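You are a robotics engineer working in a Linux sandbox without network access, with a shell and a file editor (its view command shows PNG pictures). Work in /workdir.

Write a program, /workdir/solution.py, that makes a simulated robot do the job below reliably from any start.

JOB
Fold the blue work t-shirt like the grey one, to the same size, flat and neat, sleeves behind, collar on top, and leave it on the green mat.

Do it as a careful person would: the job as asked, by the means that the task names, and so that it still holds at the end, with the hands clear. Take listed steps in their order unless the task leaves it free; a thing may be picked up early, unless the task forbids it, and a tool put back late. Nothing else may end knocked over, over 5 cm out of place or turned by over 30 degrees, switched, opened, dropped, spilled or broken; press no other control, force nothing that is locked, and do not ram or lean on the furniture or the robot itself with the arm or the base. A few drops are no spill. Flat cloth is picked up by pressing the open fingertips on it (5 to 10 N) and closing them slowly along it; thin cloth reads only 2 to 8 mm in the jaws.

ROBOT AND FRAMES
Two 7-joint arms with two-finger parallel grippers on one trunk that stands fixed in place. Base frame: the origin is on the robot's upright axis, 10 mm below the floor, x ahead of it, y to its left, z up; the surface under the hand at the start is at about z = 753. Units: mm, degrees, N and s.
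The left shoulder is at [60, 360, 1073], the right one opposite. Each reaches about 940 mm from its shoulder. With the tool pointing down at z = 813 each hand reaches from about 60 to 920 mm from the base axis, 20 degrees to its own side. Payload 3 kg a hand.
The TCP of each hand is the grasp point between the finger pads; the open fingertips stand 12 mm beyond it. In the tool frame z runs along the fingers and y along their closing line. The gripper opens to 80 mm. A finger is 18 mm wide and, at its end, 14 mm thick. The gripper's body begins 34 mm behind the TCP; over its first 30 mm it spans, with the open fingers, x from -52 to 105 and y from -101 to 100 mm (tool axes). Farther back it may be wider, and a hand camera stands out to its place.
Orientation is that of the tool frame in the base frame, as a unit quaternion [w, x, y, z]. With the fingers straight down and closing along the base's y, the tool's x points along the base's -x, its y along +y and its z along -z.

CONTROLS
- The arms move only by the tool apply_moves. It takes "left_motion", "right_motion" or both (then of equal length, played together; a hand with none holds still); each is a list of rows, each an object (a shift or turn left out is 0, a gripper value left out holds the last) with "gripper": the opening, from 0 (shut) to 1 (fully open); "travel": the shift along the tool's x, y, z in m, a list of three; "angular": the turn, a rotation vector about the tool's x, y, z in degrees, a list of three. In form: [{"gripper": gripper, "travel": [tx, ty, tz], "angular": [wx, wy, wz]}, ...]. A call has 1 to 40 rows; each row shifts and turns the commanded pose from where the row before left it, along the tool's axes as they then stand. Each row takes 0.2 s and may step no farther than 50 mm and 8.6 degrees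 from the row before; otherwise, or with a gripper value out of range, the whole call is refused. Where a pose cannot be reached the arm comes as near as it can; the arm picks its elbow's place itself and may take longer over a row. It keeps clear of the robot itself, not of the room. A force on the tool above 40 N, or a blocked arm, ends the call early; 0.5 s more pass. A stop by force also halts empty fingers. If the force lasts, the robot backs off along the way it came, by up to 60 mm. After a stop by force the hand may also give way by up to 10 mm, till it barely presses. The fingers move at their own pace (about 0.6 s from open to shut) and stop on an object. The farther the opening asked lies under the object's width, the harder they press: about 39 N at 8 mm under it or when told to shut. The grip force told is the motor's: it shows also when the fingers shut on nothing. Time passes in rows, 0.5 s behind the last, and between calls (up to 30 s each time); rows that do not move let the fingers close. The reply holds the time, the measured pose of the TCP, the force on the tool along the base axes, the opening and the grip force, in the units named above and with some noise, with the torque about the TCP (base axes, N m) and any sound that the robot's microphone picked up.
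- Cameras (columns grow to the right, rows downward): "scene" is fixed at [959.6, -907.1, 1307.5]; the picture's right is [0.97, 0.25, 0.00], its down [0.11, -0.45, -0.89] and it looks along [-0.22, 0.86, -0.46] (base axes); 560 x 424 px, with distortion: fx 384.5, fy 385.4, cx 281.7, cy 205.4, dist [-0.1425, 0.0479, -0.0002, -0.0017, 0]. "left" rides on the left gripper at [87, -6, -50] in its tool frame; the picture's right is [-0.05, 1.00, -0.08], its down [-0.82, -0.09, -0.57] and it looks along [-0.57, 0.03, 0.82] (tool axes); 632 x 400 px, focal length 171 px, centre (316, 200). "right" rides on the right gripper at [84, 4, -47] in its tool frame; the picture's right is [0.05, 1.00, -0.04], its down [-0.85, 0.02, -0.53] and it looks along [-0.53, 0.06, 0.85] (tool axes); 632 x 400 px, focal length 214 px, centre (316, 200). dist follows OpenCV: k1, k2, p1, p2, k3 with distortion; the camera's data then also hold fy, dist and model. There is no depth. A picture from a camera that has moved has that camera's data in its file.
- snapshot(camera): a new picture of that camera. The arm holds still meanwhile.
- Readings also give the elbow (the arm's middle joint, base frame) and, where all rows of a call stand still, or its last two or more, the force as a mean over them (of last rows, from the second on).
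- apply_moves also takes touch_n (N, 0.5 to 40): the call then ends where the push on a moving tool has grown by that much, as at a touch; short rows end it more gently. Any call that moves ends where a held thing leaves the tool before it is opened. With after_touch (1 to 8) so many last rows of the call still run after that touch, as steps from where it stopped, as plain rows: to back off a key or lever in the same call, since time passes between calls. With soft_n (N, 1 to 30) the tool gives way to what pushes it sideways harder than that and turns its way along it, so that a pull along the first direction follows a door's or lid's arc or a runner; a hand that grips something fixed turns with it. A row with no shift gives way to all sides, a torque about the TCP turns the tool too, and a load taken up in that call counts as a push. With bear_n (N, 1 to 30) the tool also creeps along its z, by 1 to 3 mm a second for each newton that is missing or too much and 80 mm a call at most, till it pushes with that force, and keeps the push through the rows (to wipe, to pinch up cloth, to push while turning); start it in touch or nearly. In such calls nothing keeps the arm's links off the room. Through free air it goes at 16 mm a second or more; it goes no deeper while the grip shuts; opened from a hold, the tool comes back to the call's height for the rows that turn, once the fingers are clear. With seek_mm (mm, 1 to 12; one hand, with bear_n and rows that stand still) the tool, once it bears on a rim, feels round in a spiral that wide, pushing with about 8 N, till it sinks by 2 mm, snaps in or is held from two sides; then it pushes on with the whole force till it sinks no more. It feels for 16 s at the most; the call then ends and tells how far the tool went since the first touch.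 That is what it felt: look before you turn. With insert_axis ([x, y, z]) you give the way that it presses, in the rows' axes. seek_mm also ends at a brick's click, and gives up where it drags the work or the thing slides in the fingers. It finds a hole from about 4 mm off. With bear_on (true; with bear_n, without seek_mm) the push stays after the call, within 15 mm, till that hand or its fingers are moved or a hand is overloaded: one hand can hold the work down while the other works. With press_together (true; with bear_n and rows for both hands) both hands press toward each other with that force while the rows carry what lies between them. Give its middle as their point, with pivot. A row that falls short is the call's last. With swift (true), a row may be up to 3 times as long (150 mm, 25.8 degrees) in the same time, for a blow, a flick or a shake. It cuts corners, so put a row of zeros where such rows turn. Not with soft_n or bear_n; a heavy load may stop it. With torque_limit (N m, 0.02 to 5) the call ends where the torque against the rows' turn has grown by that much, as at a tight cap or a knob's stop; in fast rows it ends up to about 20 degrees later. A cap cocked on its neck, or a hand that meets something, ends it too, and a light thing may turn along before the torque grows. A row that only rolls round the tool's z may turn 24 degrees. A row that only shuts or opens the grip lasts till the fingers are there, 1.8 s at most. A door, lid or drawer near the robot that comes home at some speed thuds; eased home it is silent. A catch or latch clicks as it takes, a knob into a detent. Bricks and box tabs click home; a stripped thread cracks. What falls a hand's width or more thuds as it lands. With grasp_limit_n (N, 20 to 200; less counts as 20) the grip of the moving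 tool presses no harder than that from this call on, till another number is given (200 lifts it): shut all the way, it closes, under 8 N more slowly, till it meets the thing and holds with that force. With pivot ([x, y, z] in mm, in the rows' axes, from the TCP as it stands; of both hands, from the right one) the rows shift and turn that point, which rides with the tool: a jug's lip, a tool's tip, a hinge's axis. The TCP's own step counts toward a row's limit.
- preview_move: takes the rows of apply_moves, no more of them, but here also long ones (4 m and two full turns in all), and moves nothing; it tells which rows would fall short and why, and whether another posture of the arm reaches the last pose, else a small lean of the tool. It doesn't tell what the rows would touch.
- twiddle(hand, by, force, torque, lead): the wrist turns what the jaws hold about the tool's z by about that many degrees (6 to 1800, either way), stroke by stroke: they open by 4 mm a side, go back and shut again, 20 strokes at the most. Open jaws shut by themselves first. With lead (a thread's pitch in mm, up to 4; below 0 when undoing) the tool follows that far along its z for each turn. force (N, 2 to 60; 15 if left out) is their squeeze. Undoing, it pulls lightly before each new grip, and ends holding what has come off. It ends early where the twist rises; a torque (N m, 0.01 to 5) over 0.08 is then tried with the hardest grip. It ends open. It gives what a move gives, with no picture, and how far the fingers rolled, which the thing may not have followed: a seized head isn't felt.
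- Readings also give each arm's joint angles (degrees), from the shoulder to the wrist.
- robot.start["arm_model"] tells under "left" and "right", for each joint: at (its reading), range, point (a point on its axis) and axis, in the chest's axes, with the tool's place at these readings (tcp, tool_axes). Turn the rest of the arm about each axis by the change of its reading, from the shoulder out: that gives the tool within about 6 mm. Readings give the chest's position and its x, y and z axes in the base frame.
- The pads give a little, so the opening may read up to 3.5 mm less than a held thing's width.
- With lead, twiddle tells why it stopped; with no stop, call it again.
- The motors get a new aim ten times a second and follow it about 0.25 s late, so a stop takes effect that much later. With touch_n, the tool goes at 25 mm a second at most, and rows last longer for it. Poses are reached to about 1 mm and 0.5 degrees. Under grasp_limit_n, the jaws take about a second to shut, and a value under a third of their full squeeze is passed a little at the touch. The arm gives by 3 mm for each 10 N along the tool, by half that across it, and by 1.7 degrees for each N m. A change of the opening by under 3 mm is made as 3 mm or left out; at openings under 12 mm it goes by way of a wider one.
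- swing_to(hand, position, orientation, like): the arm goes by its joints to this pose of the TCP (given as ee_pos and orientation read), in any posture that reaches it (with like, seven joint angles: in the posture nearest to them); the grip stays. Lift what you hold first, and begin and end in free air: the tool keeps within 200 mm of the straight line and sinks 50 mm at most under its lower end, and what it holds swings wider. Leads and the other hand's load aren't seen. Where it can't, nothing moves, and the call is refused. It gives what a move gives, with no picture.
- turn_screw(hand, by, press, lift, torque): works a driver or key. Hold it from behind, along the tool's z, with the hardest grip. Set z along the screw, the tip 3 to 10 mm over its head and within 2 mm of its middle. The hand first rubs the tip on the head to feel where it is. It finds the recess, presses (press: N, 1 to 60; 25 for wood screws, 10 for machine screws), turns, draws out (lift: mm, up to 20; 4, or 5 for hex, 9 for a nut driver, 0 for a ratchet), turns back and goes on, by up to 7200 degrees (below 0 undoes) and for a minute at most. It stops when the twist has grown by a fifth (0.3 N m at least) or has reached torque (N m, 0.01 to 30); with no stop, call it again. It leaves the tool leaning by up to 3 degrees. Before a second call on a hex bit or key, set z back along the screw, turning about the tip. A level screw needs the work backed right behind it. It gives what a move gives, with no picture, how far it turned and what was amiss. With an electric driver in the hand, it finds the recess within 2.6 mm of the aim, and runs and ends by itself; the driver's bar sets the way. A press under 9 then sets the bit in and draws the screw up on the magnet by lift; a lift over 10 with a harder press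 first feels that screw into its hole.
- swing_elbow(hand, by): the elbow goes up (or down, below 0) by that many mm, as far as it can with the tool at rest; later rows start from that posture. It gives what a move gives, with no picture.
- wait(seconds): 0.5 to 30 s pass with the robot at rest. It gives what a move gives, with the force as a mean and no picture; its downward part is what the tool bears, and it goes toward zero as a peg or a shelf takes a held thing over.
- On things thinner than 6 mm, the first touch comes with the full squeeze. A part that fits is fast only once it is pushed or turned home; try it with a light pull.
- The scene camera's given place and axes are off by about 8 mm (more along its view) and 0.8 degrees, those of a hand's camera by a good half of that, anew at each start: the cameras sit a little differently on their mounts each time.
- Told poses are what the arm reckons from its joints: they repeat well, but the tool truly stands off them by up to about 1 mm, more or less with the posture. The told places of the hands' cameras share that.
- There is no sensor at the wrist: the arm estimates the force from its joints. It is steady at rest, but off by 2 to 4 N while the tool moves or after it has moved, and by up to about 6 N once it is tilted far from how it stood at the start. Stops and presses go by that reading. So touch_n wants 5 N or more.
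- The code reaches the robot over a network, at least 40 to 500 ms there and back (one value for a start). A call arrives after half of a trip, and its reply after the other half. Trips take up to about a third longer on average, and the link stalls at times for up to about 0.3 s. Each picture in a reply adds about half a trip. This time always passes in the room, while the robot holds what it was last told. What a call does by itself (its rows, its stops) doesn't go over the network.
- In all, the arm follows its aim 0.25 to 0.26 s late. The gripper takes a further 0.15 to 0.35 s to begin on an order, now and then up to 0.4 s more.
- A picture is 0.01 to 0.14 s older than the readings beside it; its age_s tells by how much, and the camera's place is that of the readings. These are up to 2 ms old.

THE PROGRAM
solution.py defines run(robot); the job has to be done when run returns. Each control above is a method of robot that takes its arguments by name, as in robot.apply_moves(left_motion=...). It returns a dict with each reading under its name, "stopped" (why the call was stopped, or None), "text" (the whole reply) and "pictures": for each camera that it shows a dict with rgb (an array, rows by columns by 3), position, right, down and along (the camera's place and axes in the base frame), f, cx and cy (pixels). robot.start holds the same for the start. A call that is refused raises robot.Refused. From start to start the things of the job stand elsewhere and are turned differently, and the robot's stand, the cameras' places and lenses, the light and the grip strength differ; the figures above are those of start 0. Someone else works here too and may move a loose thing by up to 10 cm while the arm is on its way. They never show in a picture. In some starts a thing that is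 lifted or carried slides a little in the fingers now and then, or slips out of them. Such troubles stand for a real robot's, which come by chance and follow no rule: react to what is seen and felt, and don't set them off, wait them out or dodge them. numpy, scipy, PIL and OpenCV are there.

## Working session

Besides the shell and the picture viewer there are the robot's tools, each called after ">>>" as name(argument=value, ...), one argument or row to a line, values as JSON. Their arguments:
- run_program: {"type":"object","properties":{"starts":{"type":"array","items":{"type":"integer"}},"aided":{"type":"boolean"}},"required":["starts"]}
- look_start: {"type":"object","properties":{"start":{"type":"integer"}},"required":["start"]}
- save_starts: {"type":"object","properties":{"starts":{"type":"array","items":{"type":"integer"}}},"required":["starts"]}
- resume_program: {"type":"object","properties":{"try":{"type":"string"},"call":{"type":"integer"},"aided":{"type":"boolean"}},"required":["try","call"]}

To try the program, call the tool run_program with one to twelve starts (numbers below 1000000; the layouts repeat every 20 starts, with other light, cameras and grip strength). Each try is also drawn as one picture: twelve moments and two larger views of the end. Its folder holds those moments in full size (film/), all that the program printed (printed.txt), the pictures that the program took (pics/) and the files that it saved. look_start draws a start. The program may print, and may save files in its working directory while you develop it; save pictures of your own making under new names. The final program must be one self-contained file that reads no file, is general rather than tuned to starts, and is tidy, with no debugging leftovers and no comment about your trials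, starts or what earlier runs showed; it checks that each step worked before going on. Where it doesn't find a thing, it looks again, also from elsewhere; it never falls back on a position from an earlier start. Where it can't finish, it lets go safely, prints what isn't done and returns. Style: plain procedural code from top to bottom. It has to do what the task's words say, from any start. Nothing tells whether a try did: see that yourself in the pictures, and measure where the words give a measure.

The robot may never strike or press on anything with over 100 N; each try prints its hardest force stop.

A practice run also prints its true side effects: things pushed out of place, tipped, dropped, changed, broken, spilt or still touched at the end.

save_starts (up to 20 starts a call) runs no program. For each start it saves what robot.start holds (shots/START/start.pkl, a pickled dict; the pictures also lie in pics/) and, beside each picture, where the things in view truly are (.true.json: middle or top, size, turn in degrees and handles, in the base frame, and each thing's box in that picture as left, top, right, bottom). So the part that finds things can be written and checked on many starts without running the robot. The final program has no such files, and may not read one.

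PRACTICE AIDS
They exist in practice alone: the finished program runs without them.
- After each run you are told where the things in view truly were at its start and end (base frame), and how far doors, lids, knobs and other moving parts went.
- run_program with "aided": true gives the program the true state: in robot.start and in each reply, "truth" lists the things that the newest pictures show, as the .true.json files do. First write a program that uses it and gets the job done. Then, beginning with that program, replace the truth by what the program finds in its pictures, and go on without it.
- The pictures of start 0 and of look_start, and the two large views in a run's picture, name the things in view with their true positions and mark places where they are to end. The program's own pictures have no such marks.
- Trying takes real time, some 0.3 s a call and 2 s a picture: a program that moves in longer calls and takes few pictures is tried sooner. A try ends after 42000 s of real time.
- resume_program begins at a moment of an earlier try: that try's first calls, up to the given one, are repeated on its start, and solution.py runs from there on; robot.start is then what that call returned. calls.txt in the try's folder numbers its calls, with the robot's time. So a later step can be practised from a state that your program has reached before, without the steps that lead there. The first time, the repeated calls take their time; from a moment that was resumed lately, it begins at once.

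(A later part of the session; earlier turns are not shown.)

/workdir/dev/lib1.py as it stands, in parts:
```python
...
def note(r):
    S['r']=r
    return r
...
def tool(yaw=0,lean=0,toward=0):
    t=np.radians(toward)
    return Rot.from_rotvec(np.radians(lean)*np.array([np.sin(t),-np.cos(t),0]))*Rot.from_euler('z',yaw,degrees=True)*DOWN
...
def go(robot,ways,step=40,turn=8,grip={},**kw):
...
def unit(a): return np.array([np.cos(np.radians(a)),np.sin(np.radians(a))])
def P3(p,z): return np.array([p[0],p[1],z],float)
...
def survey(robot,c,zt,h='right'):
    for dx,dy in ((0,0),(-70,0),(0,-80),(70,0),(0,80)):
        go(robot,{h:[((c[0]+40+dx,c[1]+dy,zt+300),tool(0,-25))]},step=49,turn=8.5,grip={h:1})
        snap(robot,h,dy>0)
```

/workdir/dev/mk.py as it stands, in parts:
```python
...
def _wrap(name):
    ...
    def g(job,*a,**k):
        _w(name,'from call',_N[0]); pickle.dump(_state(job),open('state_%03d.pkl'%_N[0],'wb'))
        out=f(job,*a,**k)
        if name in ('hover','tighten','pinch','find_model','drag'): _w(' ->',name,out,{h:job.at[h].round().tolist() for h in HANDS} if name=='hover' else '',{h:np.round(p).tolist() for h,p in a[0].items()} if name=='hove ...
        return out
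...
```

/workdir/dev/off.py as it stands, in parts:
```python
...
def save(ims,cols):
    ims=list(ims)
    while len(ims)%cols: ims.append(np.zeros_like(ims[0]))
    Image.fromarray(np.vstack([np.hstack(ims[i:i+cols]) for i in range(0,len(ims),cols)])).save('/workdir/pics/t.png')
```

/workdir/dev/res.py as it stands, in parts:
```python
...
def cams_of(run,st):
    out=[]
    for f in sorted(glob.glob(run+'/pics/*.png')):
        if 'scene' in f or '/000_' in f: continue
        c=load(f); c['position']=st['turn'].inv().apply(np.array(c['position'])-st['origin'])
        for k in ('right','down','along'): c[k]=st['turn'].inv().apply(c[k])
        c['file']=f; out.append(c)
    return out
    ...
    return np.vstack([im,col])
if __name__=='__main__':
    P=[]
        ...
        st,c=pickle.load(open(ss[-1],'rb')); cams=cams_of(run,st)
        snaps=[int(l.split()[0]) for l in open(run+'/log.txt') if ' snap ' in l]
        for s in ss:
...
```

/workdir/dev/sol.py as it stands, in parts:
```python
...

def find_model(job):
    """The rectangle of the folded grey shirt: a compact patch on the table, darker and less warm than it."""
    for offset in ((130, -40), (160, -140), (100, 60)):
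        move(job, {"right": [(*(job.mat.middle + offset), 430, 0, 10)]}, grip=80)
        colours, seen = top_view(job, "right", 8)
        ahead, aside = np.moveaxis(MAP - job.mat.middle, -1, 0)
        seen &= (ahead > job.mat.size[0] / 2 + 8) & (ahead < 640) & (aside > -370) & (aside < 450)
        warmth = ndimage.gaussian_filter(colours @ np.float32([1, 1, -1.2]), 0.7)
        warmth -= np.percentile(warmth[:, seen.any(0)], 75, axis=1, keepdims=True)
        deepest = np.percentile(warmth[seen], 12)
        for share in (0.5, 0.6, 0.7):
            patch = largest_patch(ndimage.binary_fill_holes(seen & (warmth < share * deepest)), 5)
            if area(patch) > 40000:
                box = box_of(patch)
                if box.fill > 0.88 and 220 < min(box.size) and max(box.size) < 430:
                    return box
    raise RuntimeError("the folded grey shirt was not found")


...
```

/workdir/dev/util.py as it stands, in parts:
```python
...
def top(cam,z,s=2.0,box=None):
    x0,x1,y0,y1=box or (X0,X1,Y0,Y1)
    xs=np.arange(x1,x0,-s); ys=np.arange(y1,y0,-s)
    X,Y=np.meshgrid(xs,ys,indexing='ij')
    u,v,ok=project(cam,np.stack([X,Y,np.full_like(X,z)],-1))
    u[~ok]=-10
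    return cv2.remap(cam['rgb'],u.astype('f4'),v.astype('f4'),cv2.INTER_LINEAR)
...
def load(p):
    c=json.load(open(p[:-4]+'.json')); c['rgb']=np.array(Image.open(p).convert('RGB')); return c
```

View /workdir/pics/t.png

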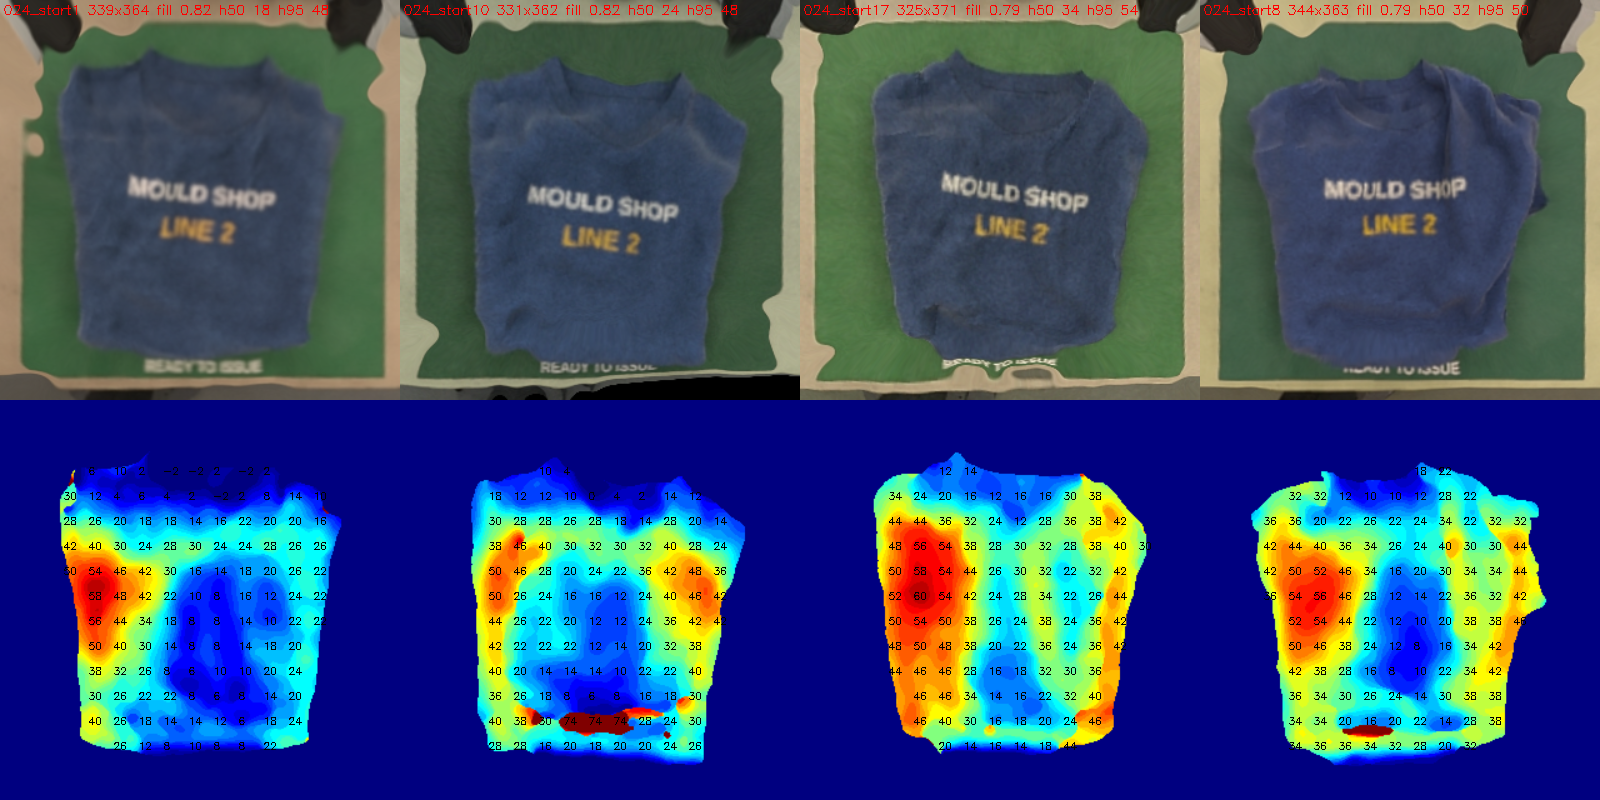

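```bash
cd /workdir && cat > dev/stages.py <<'E'
"""top views of all high looks of the given runs"""
from res import *
def looks(run):
    st=pickle.load(open(sorted(glob.glob(run+'/state_*.pkl'))[-1],'rb')); cams=cams_of(run,st)
    stage=''; k=0; out=[]; last=-9
    for l in open(run+'/log.txt'):
        w=l.split()
        if 'from call' in l and w[0] not in ('hover','pinch','tighten'): stage=w[0]
        if ' snap ' in l:
            c=cams[k]; k+=1; n=int(w[0])
            if c['position'][2]>400 and stage not in ('','find_model','survey'):
                if n==last+1: out[-1][2].append(c)
                else: out.append((stage,n,[c],l))
                last=n
    return out
def view(cs,box=(-120,560,-480,480),s=1.8,z=8):
    ims=[top(c,z,s,box).astype('f4') for c in cs]
    if len(cs)==2:
        mid=int((box[3]-(cs[0]['position'][1]+cs[1]['position'][1])/2)/s); a,b=ims
        w=np.s_[80:300,max(mid-10,0):mid+10]; b*=a[w].mean((0,1))/b[w].mean((0,1)); a[:,mid:]=b[:,mid:]
    im=ims[0]; l=np.log(im+6)@[-1,-1,2]; m=l>np.percentile(l,88)-0.3
    return np.clip(im*(85/im[m].mean()),0,255).astype('u1')
if __name__=='__main__':
    import re
    cols=int(sys.argv[1]); sel=eval('np.s_[%s]'%sys.argv[2]); P=[]; box=(-120,560,-480,480); s=960*cols/1600.
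    for run in sys.argv[3:]:
        for stage,n,cs,l in looks(run)[sel]:
            im=view(cs,box,s); cv2.putText(im,'%s %s %d'%(run.split('/')[-1],stage,n),(3,12),0,0.42,(255,0,0))
            for u in range(0,501,100):
                for v in range(-400,401,100): cv2.drawMarker(im,(int((box[3]-v)/s),int((box[1]-u)/s)),(255,0,0),0,3)
            for i,p in enumerate(re.findall(r'\[(-?\d+), (-?\d+), -?\d+\]',l)): cv2.circle(im,(int((box[3]-int(p[1]))/s),int((box[1]-int(p[0]))/s)),3,[(255,255,0),(0,255,0),(0,255,0),(255,255,0),(255,0,255)][i%5],-1)
            P.append(im)
        while len(P)%cols and len(looks(run)[sel])>1: P.append(0*P[0])
    while len(P)%cols: P.append(0*P[0])
    Image.fromarray(np.vstack([np.hstack(P[i:i+cols]) for i in range(0,len(P),cols)])).save('/workdir/pics/t.png')
E
python3 dev/stages.py 4 -4: runs/024_*; grep -h "stopped\|tighten [0-9]\|fit\|> hover" runs/024_start{8,10,17}/log.txt | cut -c1-230
```

```text
 fit [516. 415.] 1.3 1.002 1.00
 -> hover True {'left': [300.0, 400.0, 490.0, 0.0, -15.0, 0.0], 'right': [323.0, 120.0, 100.0, -29.0, 0.0, 0.0]} {'right': [317.0, 122.0, -29.0, 0.0]}
 fit [418. -92.] -23.2 0.933 0.71
 -> hover True {'left': [156.0, 309.0, 100.0, 98.0, 0.0, 0.0], 'right': [430.0, 40.0, 100.0, 157.0, 0.0, 0.0]} {'left': [158.0, 311.0, 98.0], 'right': [434.0, 40.0, 157.0, 0.0]}
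 -> hover True {'left': [381.0, 216.0, 100.0, -92.0, 0.0, 0.0], 'right': [375.0, -313.0, 26.0, 90.0, 0.0, 0.0]} {'left': [387.0, 220.0, -92.0]}
 -> tighten 563.1081512819485  
 -> hover True {'left': [220.0, 230.0, 100.0, -90.0, 0.0, 0.0], 'right': [168.0, -285.0, 100.0, 90.0, 0.0, 0.0]} {'left': [216.0, 236.0, -90.0], 'right': [174.0, -285.0, 90.0]}
  95 t=186.0 r[169, -270, 18] F[0, -1, 4] w60.1 stopped in row 4 (right hand): the force on the tool passed its limit at 47 N (the readings are from after the stop); the commanded pose is now the measured one
  97 t=188.7 r[169, -270, 18] F[1, 0, 2] w60.1 stopped in row 3 (right hand): the force on the tool passed its limit at 50 N (the readings are from after the stop); the commanded pose is now the measured one
 -> tighten 535.6755704658885  
 -> hover True {'left': [360.0, 11.0, 100.0, -183.0, 9.0, 0.0], 'right': [203.0, 20.0, 100.0, -3.0, 13.0, 0.0]} {'left': [358.0, 13.0, -183.0, 9.0, 0.0], 'right': [201.0, 22.0, -3.0, 13.0]}
 fit [564. 377.] 5.0 1.002 0.89
 -> hover True {'left': [389.0, 70.0, 100.0, -25.0, 0.0, 0.0], 'right': [300.0, -220.0, 490.0, 0.0, -15.0, 0.0]} {'left': [385.0, 72.0, -25.0, 0.0]}
 fit [ 369. -172.] -32.9 0.964 0.87
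 -> hover True {'left': [300.0, 260.0, 490.0, 0.0, -15.0, 0.0], 'right': [47.0, -302.0, 100.0, -63.0, 0.0, 0.0]} {'right': [53.0, -298.0, -63.0, 0.0]}
 fit [ 349. -214.] -27.4 0.943 0.78
 -> hover True {'left': [110.0, 209.0, 100.0, 93.0, 0.0, 0.0], 'right': [376.0, -86.0, 100.0, 153.0, -3.0, 0.0]} {'left': [112.0, 209.0, 93.0], 'right': [374.0, -82.0, 153.0, -3.0]}
 -> hover True {'left': [372.0, 222.0, 100.0, -92.0, 0.0, 0.0], 'right': [375.0, -325.0, 26.0, 90.0, 0.0, 0.0]} {'left': [374.0, 220.0, -92.0]}
 -> tighten 570.2682150982223  
 -> hover True {'left': [202.0, 248.0, 100.0, -88.0, 0.0, 0.0], 'right': [183.0, -299.0, 100.0, 92.0, 0.0, 0.0]} {'left': [202.0, 248.0, -88.0], 'right': [185.0, -299.0, 92.0]}
 -> tighten 566.0127291691804  
 -> hover True {'left': [362.0, 6.0, 100.0, -180.0, 2.0, 0.0], 'right': [206.0, 4.0, 100.0, 0.0, 23.0, 0.0]} {'left': [368.0, 4.0, -180.0, 2.0, 0.0], 'right': [206.0, 2.0, 0.0, 23.0]}
 fit [577. 404.] 5.5 0.999 0.93
 -> hover True {'left': [399.0, 98.0, 100.0, -25.0, 0.0, 0.0], 'right': [300.0, -220.0, 490.0, 0.0, -15.0, 0.0]} {'left': [401.0, 98.0, -25.0, 0.0]}
 fit [ 370. -231.] -29.9 0.951 0.80
 -> hover True {'left': [158.0, 201.0, 100.0, 90.0, 0.0, 0.0], 'right': [395.0, -102.0, 100.0, 150.0, -12.0, 0.0]} {'left': [164.0, 205.0, 90.0], 'right': [401.0, -100.0, 150.0, -12.0]}
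 -> hover True {'left': [373.0, 178.0, 100.0, -92.0, 0.0, 0.0], 'right': [375.0, -391.0, 26.0, 90.0, 0.0, 0.0]} {'left': [375.0, 170.0, -92.0]}
 -> tighten 581.5045376943034  
 -> hover True {'left': [190.0, 240.0, 100.0, -89.0, 0.0, 0.0], 'right': [167.0, -365.0, 100.0, 91.0, 0.0, 0.0]} {'left': [192.0, 234.0, -89.0], 'right': [167.0, -365.0, 91.0]}
  60 t=109.7 l[191, 240, 16] F[0, -1, 3] w16.0 r[168, -365, 18] F[-1, -1, 2] w16.0 stopped in row 3 (right hand): the held thing left the tool; the commanded pose is now the measured one
 -> tighten 637.9558582733714  
 -> hover True {'left': [359.0, -59.0, 100.0, -179.0, 8.0, 0.0], 'right': [198.0, -63.0, 100.0, 1.0, 11.0, 0.0]} {'left': [359.0, -61.0, -179.0, 8.0, 0.0], 'right': [194.0, -63.0, 1.0, 11.0]}
  80 t=142.9 l[360, -60, 21] F[-2, 1, 4] w30.0 r[201, -62, 21] F[-1, 0, 2] w30.2 stopped in row 2 (left hand): the held thing left the tool; the commanded pose is now the measured one
```

View /workdir/pics/t.png

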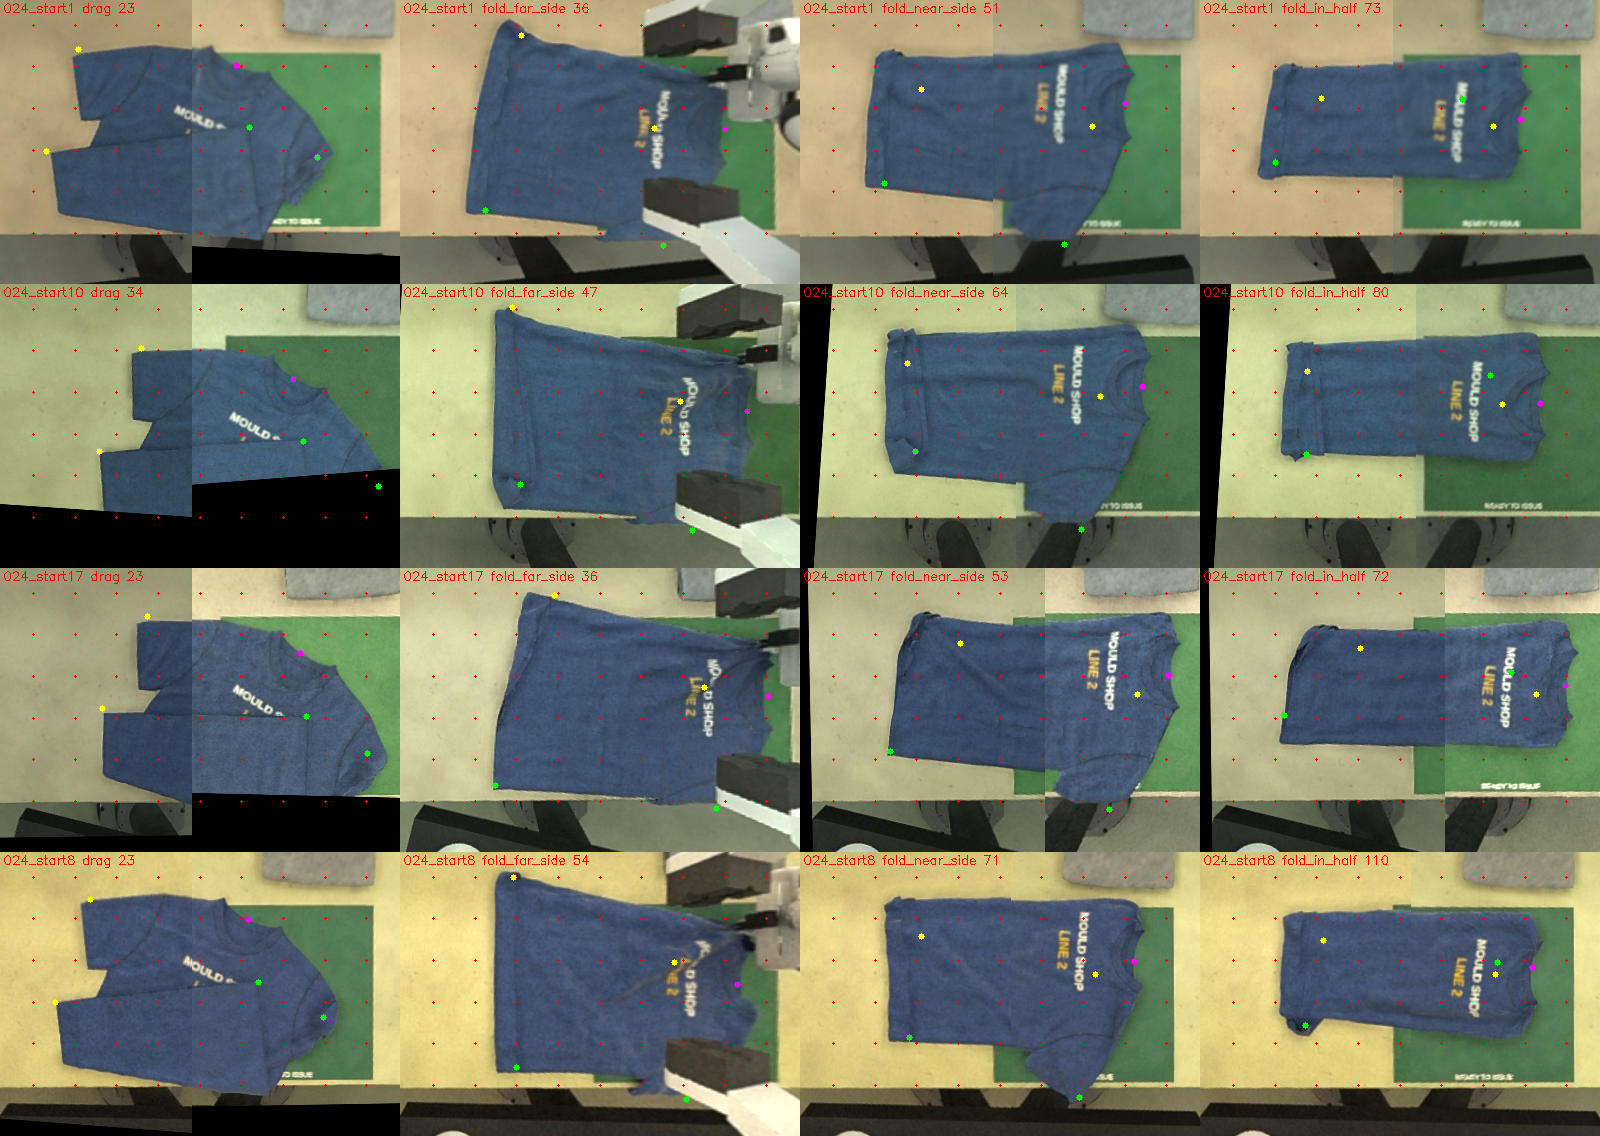

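```bash
cd /workdir && for r in 005 011 014 019; do echo "## $r"; sed -n '/^def run/,$p' runs/${r}_start1/solution.py; done; ls runs/024_start1/film; sed -n '/^pinch from call 27/,/^spread/p' runs/024_start8/log.txt | cut -c1-150;  sed -n '/^fold_near/,/^fold_in/p' runs/024_start8/log.txt | cut -c1-130
```

```text
## 005
def run(robot):
    note(robot.start)
    zt=747; a=-6; U,V=unit(a),unit(a+90); edge=297
    T=lambda u,v,z: P3((edge+u)*U+v*V,zt+z)
    fr=(np.array([683,-139.]),-30.8)
    pr=at(fr,34,137); pl=np.array([526-32,337-20.])
    Rr=tool(fr[1]+180); Rl=tool(90)
    go(robot,{'left':[(P3(pl,zt+250),tool(45)),(P3(pl,zt+100),Rl)],'right':[(P3(pr,zt+250)+[-50,-80,0],tool(75)),(P3(pr,zt+100),Rr)]},step=49,turn=8.5,grip={h:45/80 for h in HANDS})
    snap(robot,'left'); snap(robot,'right')
    pinch(robot,{'left':(pl,Rl),'right':(pr,Rr)},zt)
    snap(robot,'left'); snap(robot,'right')
    go(robot,{'left':[(P3(pl,zt+80),Rl),(T(120,310,380),tool(30)),(T(-20,300,600),tool(-20))],'right':[(P3(pr,zt+60),Rr),(T(200,-200,300),tool(110)),(T(-20,-275,520),tool(90+a))]},step=35)
    snap(robot,'scene',1); snap(robot,'right')
    go(robot,{'left':[(T(-20,300,480),tool(-20)),(T(380,300,100),tool(-10)),(T(470,298,22),tool(-10))],'right':[(T(-20,-275,400),tool(90+a)),(T(370,-275,30),tool(90+a)),(T(380,-275,25),tool(90+a))]},step=35)
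    snap(robot,'left',1)
    release(robot,['left'])
    view(robot,['left']); snap(robot,'right')
## 011
def run(robot):
    note(robot.start)
    zt=747; a=-6; U,V=unit(a),unit(a+90); edge=297
    T=lambda u,v,z: P3((edge+u)*U+v*V,zt+z)
    pl=np.array([693,198.]); Rl=tool(-103)
    go(robot,{'left':[(P3(pl+[50,0],zt+120),Rl)]},step=49,turn=8.5,grip={'left':48/80})
    snap(robot,'left')
    pinch(robot,{'left':(pl,Rl)},zt,op=48)
    def both(pts,step=35):
        go(robot,{'left':[(T(u,-275+d,z),tool(a-90,l,a)) for u,z,l,d in pts],'right':[(T(u,-275,z),tool(a+90,l,a)) for u,z,l,d in pts]},step=step)
    both([(370,60,0,565),(150,290,0,592)])
    snap(robot,'left',1);snap(robot,'right')
    both([(160,245,0,592),(390,35,0,592),(440,26,0,592)])
    snap(robot,'left',1)
    release(robot,HANDS)
    view(robot)
## 014
def run(robot):
    note(robot.start)
    zt=747; a=-5.5
    fr=(np.array([583,-363.]),a-90)
    g={'left':(at(fr,636,-138),tool(a-90)),'right':(at(fr,40,-140),tool(a+90))}
    go(robot,{h:[(P3(p,zt+100),R)] for h,(p,R) in g.items()},step=49,turn=8.5,grip={h:60/80 for h in HANDS})
    pinch(robot,g,zt,dz={'left':17,'right':20})
    snap(robot,'left');snap(robot,'right')
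    def both(pts,step=35):
        go(robot,{'left':[(P3(at(fr,636,w),zt+z),tool(a-90)) for w,z in pts],'right':[(P3(at(fr,40,w),zt+z),tool(a+90)) for w,z in pts]},step=step)
    both([(-125,60),(-20,200),(85,260)])
    snap(robot,'left',1);snap(robot,'right')
    both([(85,232),(-120,40),(-150,26)])
    release(robot,HANDS)
    view(robot)
## 019
def run(robot):
    note(robot.start)
    zt=747; a=-3
    c=np.array([606,-16.])
    def pair(c,a,z,ll=0,lr=0,d=78,sl=8,sr=12):
        R=lambda yaw,s,tw,l: tool(0,l,a-90)*DOWN.inv()*tool(yaw,s,tw)
        return {'left':(P3(c+d*unit(a),zt+z),R(a-180,sl,a+180,ll)),'right':(P3(c-d*unit(a),zt+z),R(a,sr,a,lr))}
    def both(ps,step=30):
        go(robot,{h:[p[h] for p in ps] for h in HANDS},step=step)
    go(robot,{'left':[((650,200,1050),tool(-90)),pair(c,a,100)['left']],'right':[((480,-200,1050),tool(0)),pair(c,a,100)['right']]},step=49,turn=8.5,grip={h:60/80 for h in HANDS})
    pinch(robot,{h:(p[:2],R) for h,(p,R) in pair(c,a,0,d=75).items()},zt,dz=22)
    m=np.array([501,-274.])+10*unit(84); U=unit(-6); V=unit(87)
    both([pair(c,a,30),pair(c-30*V,a,140,15,0),pair(c-100*V,a+5,260,35,0)])
    snap(robot,'left',1);snap(robot,'right');snap(robot,'scene')
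    both([pair(c-160*V,a+15,350,45,0),pair(c-170*V,a+30,400,45,0,sl=4,sr=8),pair(m+185*U,84,400,40,15,sl=4,sr=4)])
    snap(robot,'left',1);snap(robot,'right');snap(robot,'scene')
    both([pair(m+30*U,84,200,15,0,sl=4,sr=4),pair(m-155*U,84,34,0,-18,sl=4,sr=4)])
    snap(robot,'left',1);snap(robot,'right')
    release(robot,HANDS,40)
    go(robot,{'left':[((450,100,1000),tool(-50))],'right':[((450,-380,1000),tool(50))]},step=49)
    view(robot)
00_0s.png
01_13s.png
02_37s.png
03_49s.png
04_73s.png
05_85s.png
06_102s.png
07_117s.png
08_139s.png
09_157s.png
10_190s.png
11_203s.png
pinch from call 27
  28 t=52.1 l[155, 309, 18] F[-1, 1, 0] w60.1 r[428, 40, 20] F[0, 1, 0] w59.5
  29 t=53.6 l[155, 309, 15] F[-1, 2, 5] w60.1 r[429, 41, 17] F[0, -1, 7] w60.1
  30 t=58.3 l[155, 308, 15] F[-1, 1, 6] w3.4 r[430, 40, 16] F[1, -2, 7] w2.2
 -> pinch ['right']  
  31 t=60.6 r[430, 41, 17] F[2, 2, 5] w59.2
  32 t=61.9 r[429, 40, 83] F[3, 0, -1] w59.5
  33 t=62.8 r[425, 41, 92] F[2, -1, -2] w59.5
pinch from call 33
  34 t=64.1 r[425, 43, 21] F[2, 1, 1] w59.5
  35 t=65.7 r[425, 43, 17] F[1, -1, 8] w59.8
  36 t=69.0 r[426, 43, 15] F[1, 0, 8] w2.5
 -> pinch ['right']  
  37 t=71.0 r[427, 45, 17] F[2, 3, 4] w59.5
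  38 t=72.3 r[424, 39, 84] F[2, 0, -2] w60.1
  39 t=73.2 r[420, 45, 91] F[0, -1, -1] w60.1
pinch from call 39
  40 t=74.5 r[420, 44, 21] F[1, 0, 1] w60.1
  41 t=76.0 r[421, 44, 17] F[-1, -1, 7] w60.5
  42 t=79.5 r[422, 44, 14] F[0, 0, 7] w2.5
 -> pinch ['right']  
  43 t=81.5 r[423, 46, 17] F[2, 1, 3] w59.2
  44 t=82.8 r[418, 41, 83] F[2, 0, -2] w60.1
  45 t=83.7 r[416, 46, 91] F[0, -1, -1] w60.1
pinch from call 45
  46 t=85.2 r[416, 47, 21] F[2, 0, 0] w60.1
  47 t=86.7 r[416, 48, 17] F[-1, -1, 9] w60.5
  48 t=94.2 r[416, 47, 14] F[0, 0, 8] w6.5
 -> pinch []  
spread from call 48
fold_near_side from call 69
  70 t=139.0 l[260, 150, 489] F[1, 1, -1] w36.0 r[258, -208, 490] F[2, 0, -1] w35.6
  71 snap left TRUTH corners [[358, 189, 5], [114, 218, 18], [-30, -190, 7], [267, -229, 7]] neck [298, -322, 4] top 37
  72 snap right TRUTH corners [[358, 189, 5], [114, 218, 18], [-30, -190, 7], [267, -229, 7]] neck [298, -322, 4] top 37
hover from call 72
  73 t=142.6 l[213, 237, 100] F[1, 1, 0] w60.1 r[173, -287, 100] F[1, 0, 0] w59.5
  74 snap left TRUTH corners [[358, 189, 5], [114, 218, 18], [-30, -190, 7], [267, -229, 7]] neck [298, -322, 4] top 37
  75 snap right TRUTH corners [[358, 189, 5], [114, 218, 18], [-30, -190, 7], [267, -229, 7]] neck [298, -322, 4] top 37
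 -> hover True {'left': [220.0, 230.0, 100.0, -90.0, 0.0, 0.0], 'right': [168.0, -285.0, 100.0, 90.0, 0.0, 0.0]} {'left': [216.0, 
pinch from call 75
  76 t=144.6 l[220, 229, 18] F[1, 0, 2] w60.1 r[168, -284, 21] F[1, 1, 0] w59.5
  77 t=146.1 l[220, 229, 17] F[0, 1, 7] w60.1 r[168, -284, 17] F[-3, -1, 13] w59.5
  78 t=154.0 l[220, 229, 17] F[1, 1, 8] w8.4 r[169, -284, 18] F[0, 1, 2] w2.5
 -> pinch ['right']  
  79 t=156.7 r[168, -284, 18] F[1, 0, 2] w59.8
  80 t=158.0 r[168, -285, 88] F[2, -1, -1] w60.1
  81 t=158.9 r[169, -280, 90] F[1, -1, 0] w60.1
pinch from call 81
  82 t=160.2 r[168, -280, 22] F[2, 0, 0] w60.1
  83 t=161.7 r[168, -280, 17] F[-3, 0, 14] w60.1
  84 t=165.4 r[169, -280, 18] F[1, 2, 10] w2.5
 -> pinch ['right']  
  85 t=167.4 r[168, -279, 18] F[1, 0, 2] w60.1
  86 t=168.7 r[167, -281, 87] F[2, 1, -1] w60.5
  87 t=169.6 r[169, -274, 91] F[1, 0, -1] w60.5
pinch from call 87
  88 t=170.9 r[169, -276, 21] F[2, 0, 0] w60.5
  89 t=172.4 r[169, -276, 17] F[-1, -2, 6] w60.5
  90 t=176.7 r[168, -275, 17] F[0, 0, 9] w2.8
 -> pinch ['right']  
  91 t=179.3 r[168, -275, 18] F[0, 0, 0] w59.8
  92 t=181.4 r[169, -275, 87] F[1, -1, -1] w60.1
  93 t=183.0 r[168, -271, 90] F[1, 1, -1] w60.1
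pinch from call 93
  94 t=184.3 r[168, -270, 21] F[2, 1, -1] w60.1
  95 t=186.0 r[169, -270, 18] F[0, -1, 4] w60.1 stopped in row 4 (right hand): the force on the tool passed its limit at 47 N (the
  96 t=187.5 r[169, -270, 17] F[-8, -4, 29] w60.1
  97 t=188.7 r[169, -270, 18] F[1, 0, 2] w60.1 stopped in row 3 (right hand): the force on the tool passed its limit at 50 N (the 
  98 t=190.2 r[169, -270, 18] F[0, 0, 4] w60.1
  99 t=193.3 r[171, -270, 18] F[2, -1, 4] w2.5
 -> pinch ['right']  
  100 t=196.3 l[399, 228, 210] F[0, 1, -2] w7.4 r[383, -271, 261] F[1, 1, -1] w2.5
tighten from call 100
  101 t=197.2 l[399, 235, 208] F[0, 0, -2] w7.4
  102 t=198.1 l[400, 243, 208] F[0, 1, -1] w7.4
  103 t=198.9 l[399, 250, 208] F[0, -1, -2] w7.4
  104 t=199.8 l[399, 255, 206] F[0, 0, -1] w7.4
  105 t=200.7 l[400, 261, 206] F[-1, -1, -1] w7.4
 -> tighten 535.6755704658885  
  106 t=204.0 l[179, 263, 24] F[2, 0, 2] w7.8 r[137, -271, 28] F[1, 2, 0] w2.5
  107 t=205.3 l[179, 264, 24] F[1, 1, 0] w35.6 r[137, -271, 28] F[1, 1, -1] w35.6
  108 t=206.6 l[180, 264, 94] F[0, 1, -2] w35.6 r[138, -271, 95] F[2, 0, -2] w35.6
fold_in_half from call 108
```

```bash
cd /workdir && sed -n '/^def run/,$p' runs/021_start1/solution.py; cat runs/021_start1/printed.txt | cut -c1-200 | tail -22; cat runs/014_start1/printed.txt | cut -c1-200 | tail -3
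cp dev/lib1.py solution.py; cat >> solution.py <<'E'
def run(robot):
    note(robot.start)
    zt=747; a=-3; c=np.array([606,-16.]); U,V=unit(a),unit(a+90)
    go(robot,{'left':[((500,400,1150),tool(0))]})
    survey(robot,c+60*V,zt)
    R=tool(a)
    for side,zz in ((125,15),(-125,20)):
      for v in (0,60,120,180):
        p=c+side*U+v*V
        go(robot,{'right':[(P3(p,zt+60),R),(P3(p,zt+28),R),(P3(p,zt+zz+3),R),(P3(p,zt+zz),R)]},grip={'right':16/80})
        go(robot,{'right':[(P3(p,zt+60),R)]})
    survey(robot,c+60*V,zt)
E
```

```text
def run(robot):
    note(robot.start)
    h='right'; R=tool(84)
    for p in ((560,-155),(470,-160)):
        go(robot,{h:[(P3(p,850),R),(P3(p,795),R),(P3(p,778),R),(P3(p,778),R),(P3(p,795),R),(P3(p,850),R)]},step=45,grip={h:0.4})
        snap(robot,h,1)
    survey(robot,(501,-274),747)
go 25.4s t=160.6 r[560, -154, 850] F[0, 1, 0] w31.9 g0
snap right [([[610, -169, 755], [576, -378, 753], [553, -266, 758], [578, -247, 764]], [670, -286, 752], 802.0, 0.3)]
go 18.2s t=163.9 r[470, -160, 850] F[0, 1, -1] w31.9 g0
snap right [([[609, -169, 754], [576, -378, 753], [553, -266, 758], [578, -247, 764]], [670, -286, 752], 802.0, 0.3)]
go 2.4s t=167.5 r[540, -274, 1048] F[1, -2, -1] w79.8 g0
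go 1.5s t=170.0 r[472, -273, 1046] F[0, -1, -1] w79.8 g0
go 1.7s t=172.7 r[541, -353, 1047] F[0, -1, -1] w79.8 g0
go 1.7s t=175.3 r[611, -275, 1047] F[-2, 0, 0] w79.8 g0
go 1.1s t=177.2 r[540, -194, 1047] F[0, -1, -1] w79.8 g0
snap right [([[609, -169, 754], [576, -378, 753], [553, -266, 758], [578, -247, 764]], [670, -286, 752], 802.0, 0.3)]
go 1.9s t=114.8 l[560, 249, 1230] F[-1, 0, 1] w30.2 g0 r[560, -250, 1230] F[-1, 1, -2] w30.2 g0
snap left 0.8s [([[721, 219, 749], [537, 309, 749], [641, -252, 763], [522, -237, 752]], [569, -356, 752], 779.0, 0.54)]
snap right 0.5s 
```

>>> resume_program(
  try="014_start1",
  call=56,
  aided=true,
)

```text
start 1: the program ran to its end; ended at 167 s after 37 calls; force stops 0; side effects: none; picture: runs/025_start1/film.png
truly, at the start (base frame, mm): green mat top [501.0, -274.0, 750.0], turned -96.0 degrees; blue work t-shirt middle [604.0, 376.0, 751.0], its own corners (two of the hem, then the upper outer ends) [[496.0, 698.0, 749.0], [713.0, 258.0, 755.0], [686.0, -14.0, 748.0], [760.0, 706.0, 748.0]], the middle of its top edge [853.0, 333.0, 749.0], 75% lying open
truly, at the end (base frame, mm): green mat top [501.0, -274.0, 750.0], turned -96.0 degrees; blue work t-shirt middle [605.0, -63.0, 756.0], its own corners (two of the hem, then the upper outer ends) [[721.0, 219.0, 749.0], [536.0, 307.0, 749.0], [641.0, -252.0, 763.0], [522.0, -237.0, 752.0]], the middle of its top edge [569.0, -356.0, 752.0], 54% lying open
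etched; short by 9.0 mm and 0.0 degrees)
go 0.5s t=128.1 r[665, -12, 1047] F[0, 0, -1] w79.5 g0 right hand out of reach, approached as far as the arm can: row 1 (row 1: the arm is stretched; short by 43.0 mm and 0.0 degrees)
snap right [([[721, 219, 749], [537, 309, 749], [641, -252, 763], [522, -237, 752]], [569, -356, 752], 779.0, 0.54)]
go 7.2s t=131.6 r[732, -21, 765] F[-1, -1, 6] w15.7 g0
go 10.3s t=132.9 r[730, -23, 803] F[-1, 0, -2] w15.7 g0
go 7.0s t=134.7 r[734, 38, 766] F[-1, -1, 4] w15.7 g0
go 10.2s t=136.1 r[734, 37, 804] F[-1, 0, 0] w15.7 g0
go 0.8s t=137.5 r[735, 77, 806] F[-1, 0, -1] w15.7 g0 right hand out of reach, approached as far as the arm can: row 2 (row 2: the arm is stretched; short by 20.0 mm and 0.0 degrees)
go 0.8s t=138.8 r[734, 79, 807] F[0, -1, -1] w15.7 g0 right hand out of reach, approached as far as the arm can: row 1 (row 1: the arm is stretched; short by 19.0 mm and 0.0 degrees)
go 0.6s t=139.8 r[734, 81, 806] F[1, 0, -1] w15.7 g0 right hand out of reach, approached as far as the arm can: row 1 (row 1: the arm is stretched; short by 38.0 mm and 0.0 degrees)
go 0.5s t=140.9 r[733, 83, 807] F[0, 0, 0] w15.7 g0 right hand out of reach, approached as far as the arm can: row 1 (row 1: the arm is stretched; short by 37.0 mm and 0.0 degrees)
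go 6.6s t=144.3 r[481, -9, 767] F[-1, 0, 0] w15.7 g0
go 7.6s t=145.5 r[481, -9, 807] F[0, 0, -1] w15.7 g0
go 5.9s t=147.3 r[485, 50, 767] F[-1, 0, 0] w15.7 g0
go 8.6s t=148.6 r[483, 50, 806] F[-1, 0, -1] w15.7 g0
go 5.8s t=150.5 r[488, 111, 768] F[0, 0, 1] w15.7 g0
go 8.4s t=151.6 r[487, 111, 806] F[0, -1, -2] w15.7 g0
go 6.0s t=153.4 r[491, 170, 767] F[0, 1, 0] w15.7 g0
go 7.6s t=154.4 r[490, 171, 807] F[-1, 0, -2] w15.7 g0
go 1.4s t=157.1 r[640, 49, 1036] F[0, -2, -1] w80.0 g0 right hand out of reach, approached as far as the arm can: row 7 (row 7: the arm is stretched; short by 16.0 mm and 1.0 degrees)
go 0.9s t=159.2 r[579, 44, 1046] F[0, 0, -1] w80.0 g0
go 1.1s t=161.9 r[649, -34, 1048] F[-1, 0, -1] w80.0 g0
go 1.0s t=164.4 r[666, -17, 1048] F[-2, -3, -1] w80.0 g0 right hand out of reach, approached as far as the arm can: row 1 (row 1: the arm is stretched; short by 10.0 mm and 0.0 degrees)
go 0.6s t=166.0 r[663, -12, 1046] F[-1, 0, 0] w80.0 g0 right hand out of reach, approached as far as the arm can: row 1 (row 1: the arm is stretched; short by 42.0 mm and 0.0 degrees)
snap right [([[721, 219, 749], [536, 307, 749], [641, -252, 763], [522, -237, 752]], [569, -356, 752], 780.0, 0.54)]
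```

```bash
cd /workdir && python3 dev/hmap.py 747 610,40 $(ls runs/025_start1/pics/*right.png | tail -10); python3 -c "
from PIL import Image
a=Image.open('pics/t.png'); a.resize((800,800)).save('pics/t.png')"
```

```text
(no output)
```

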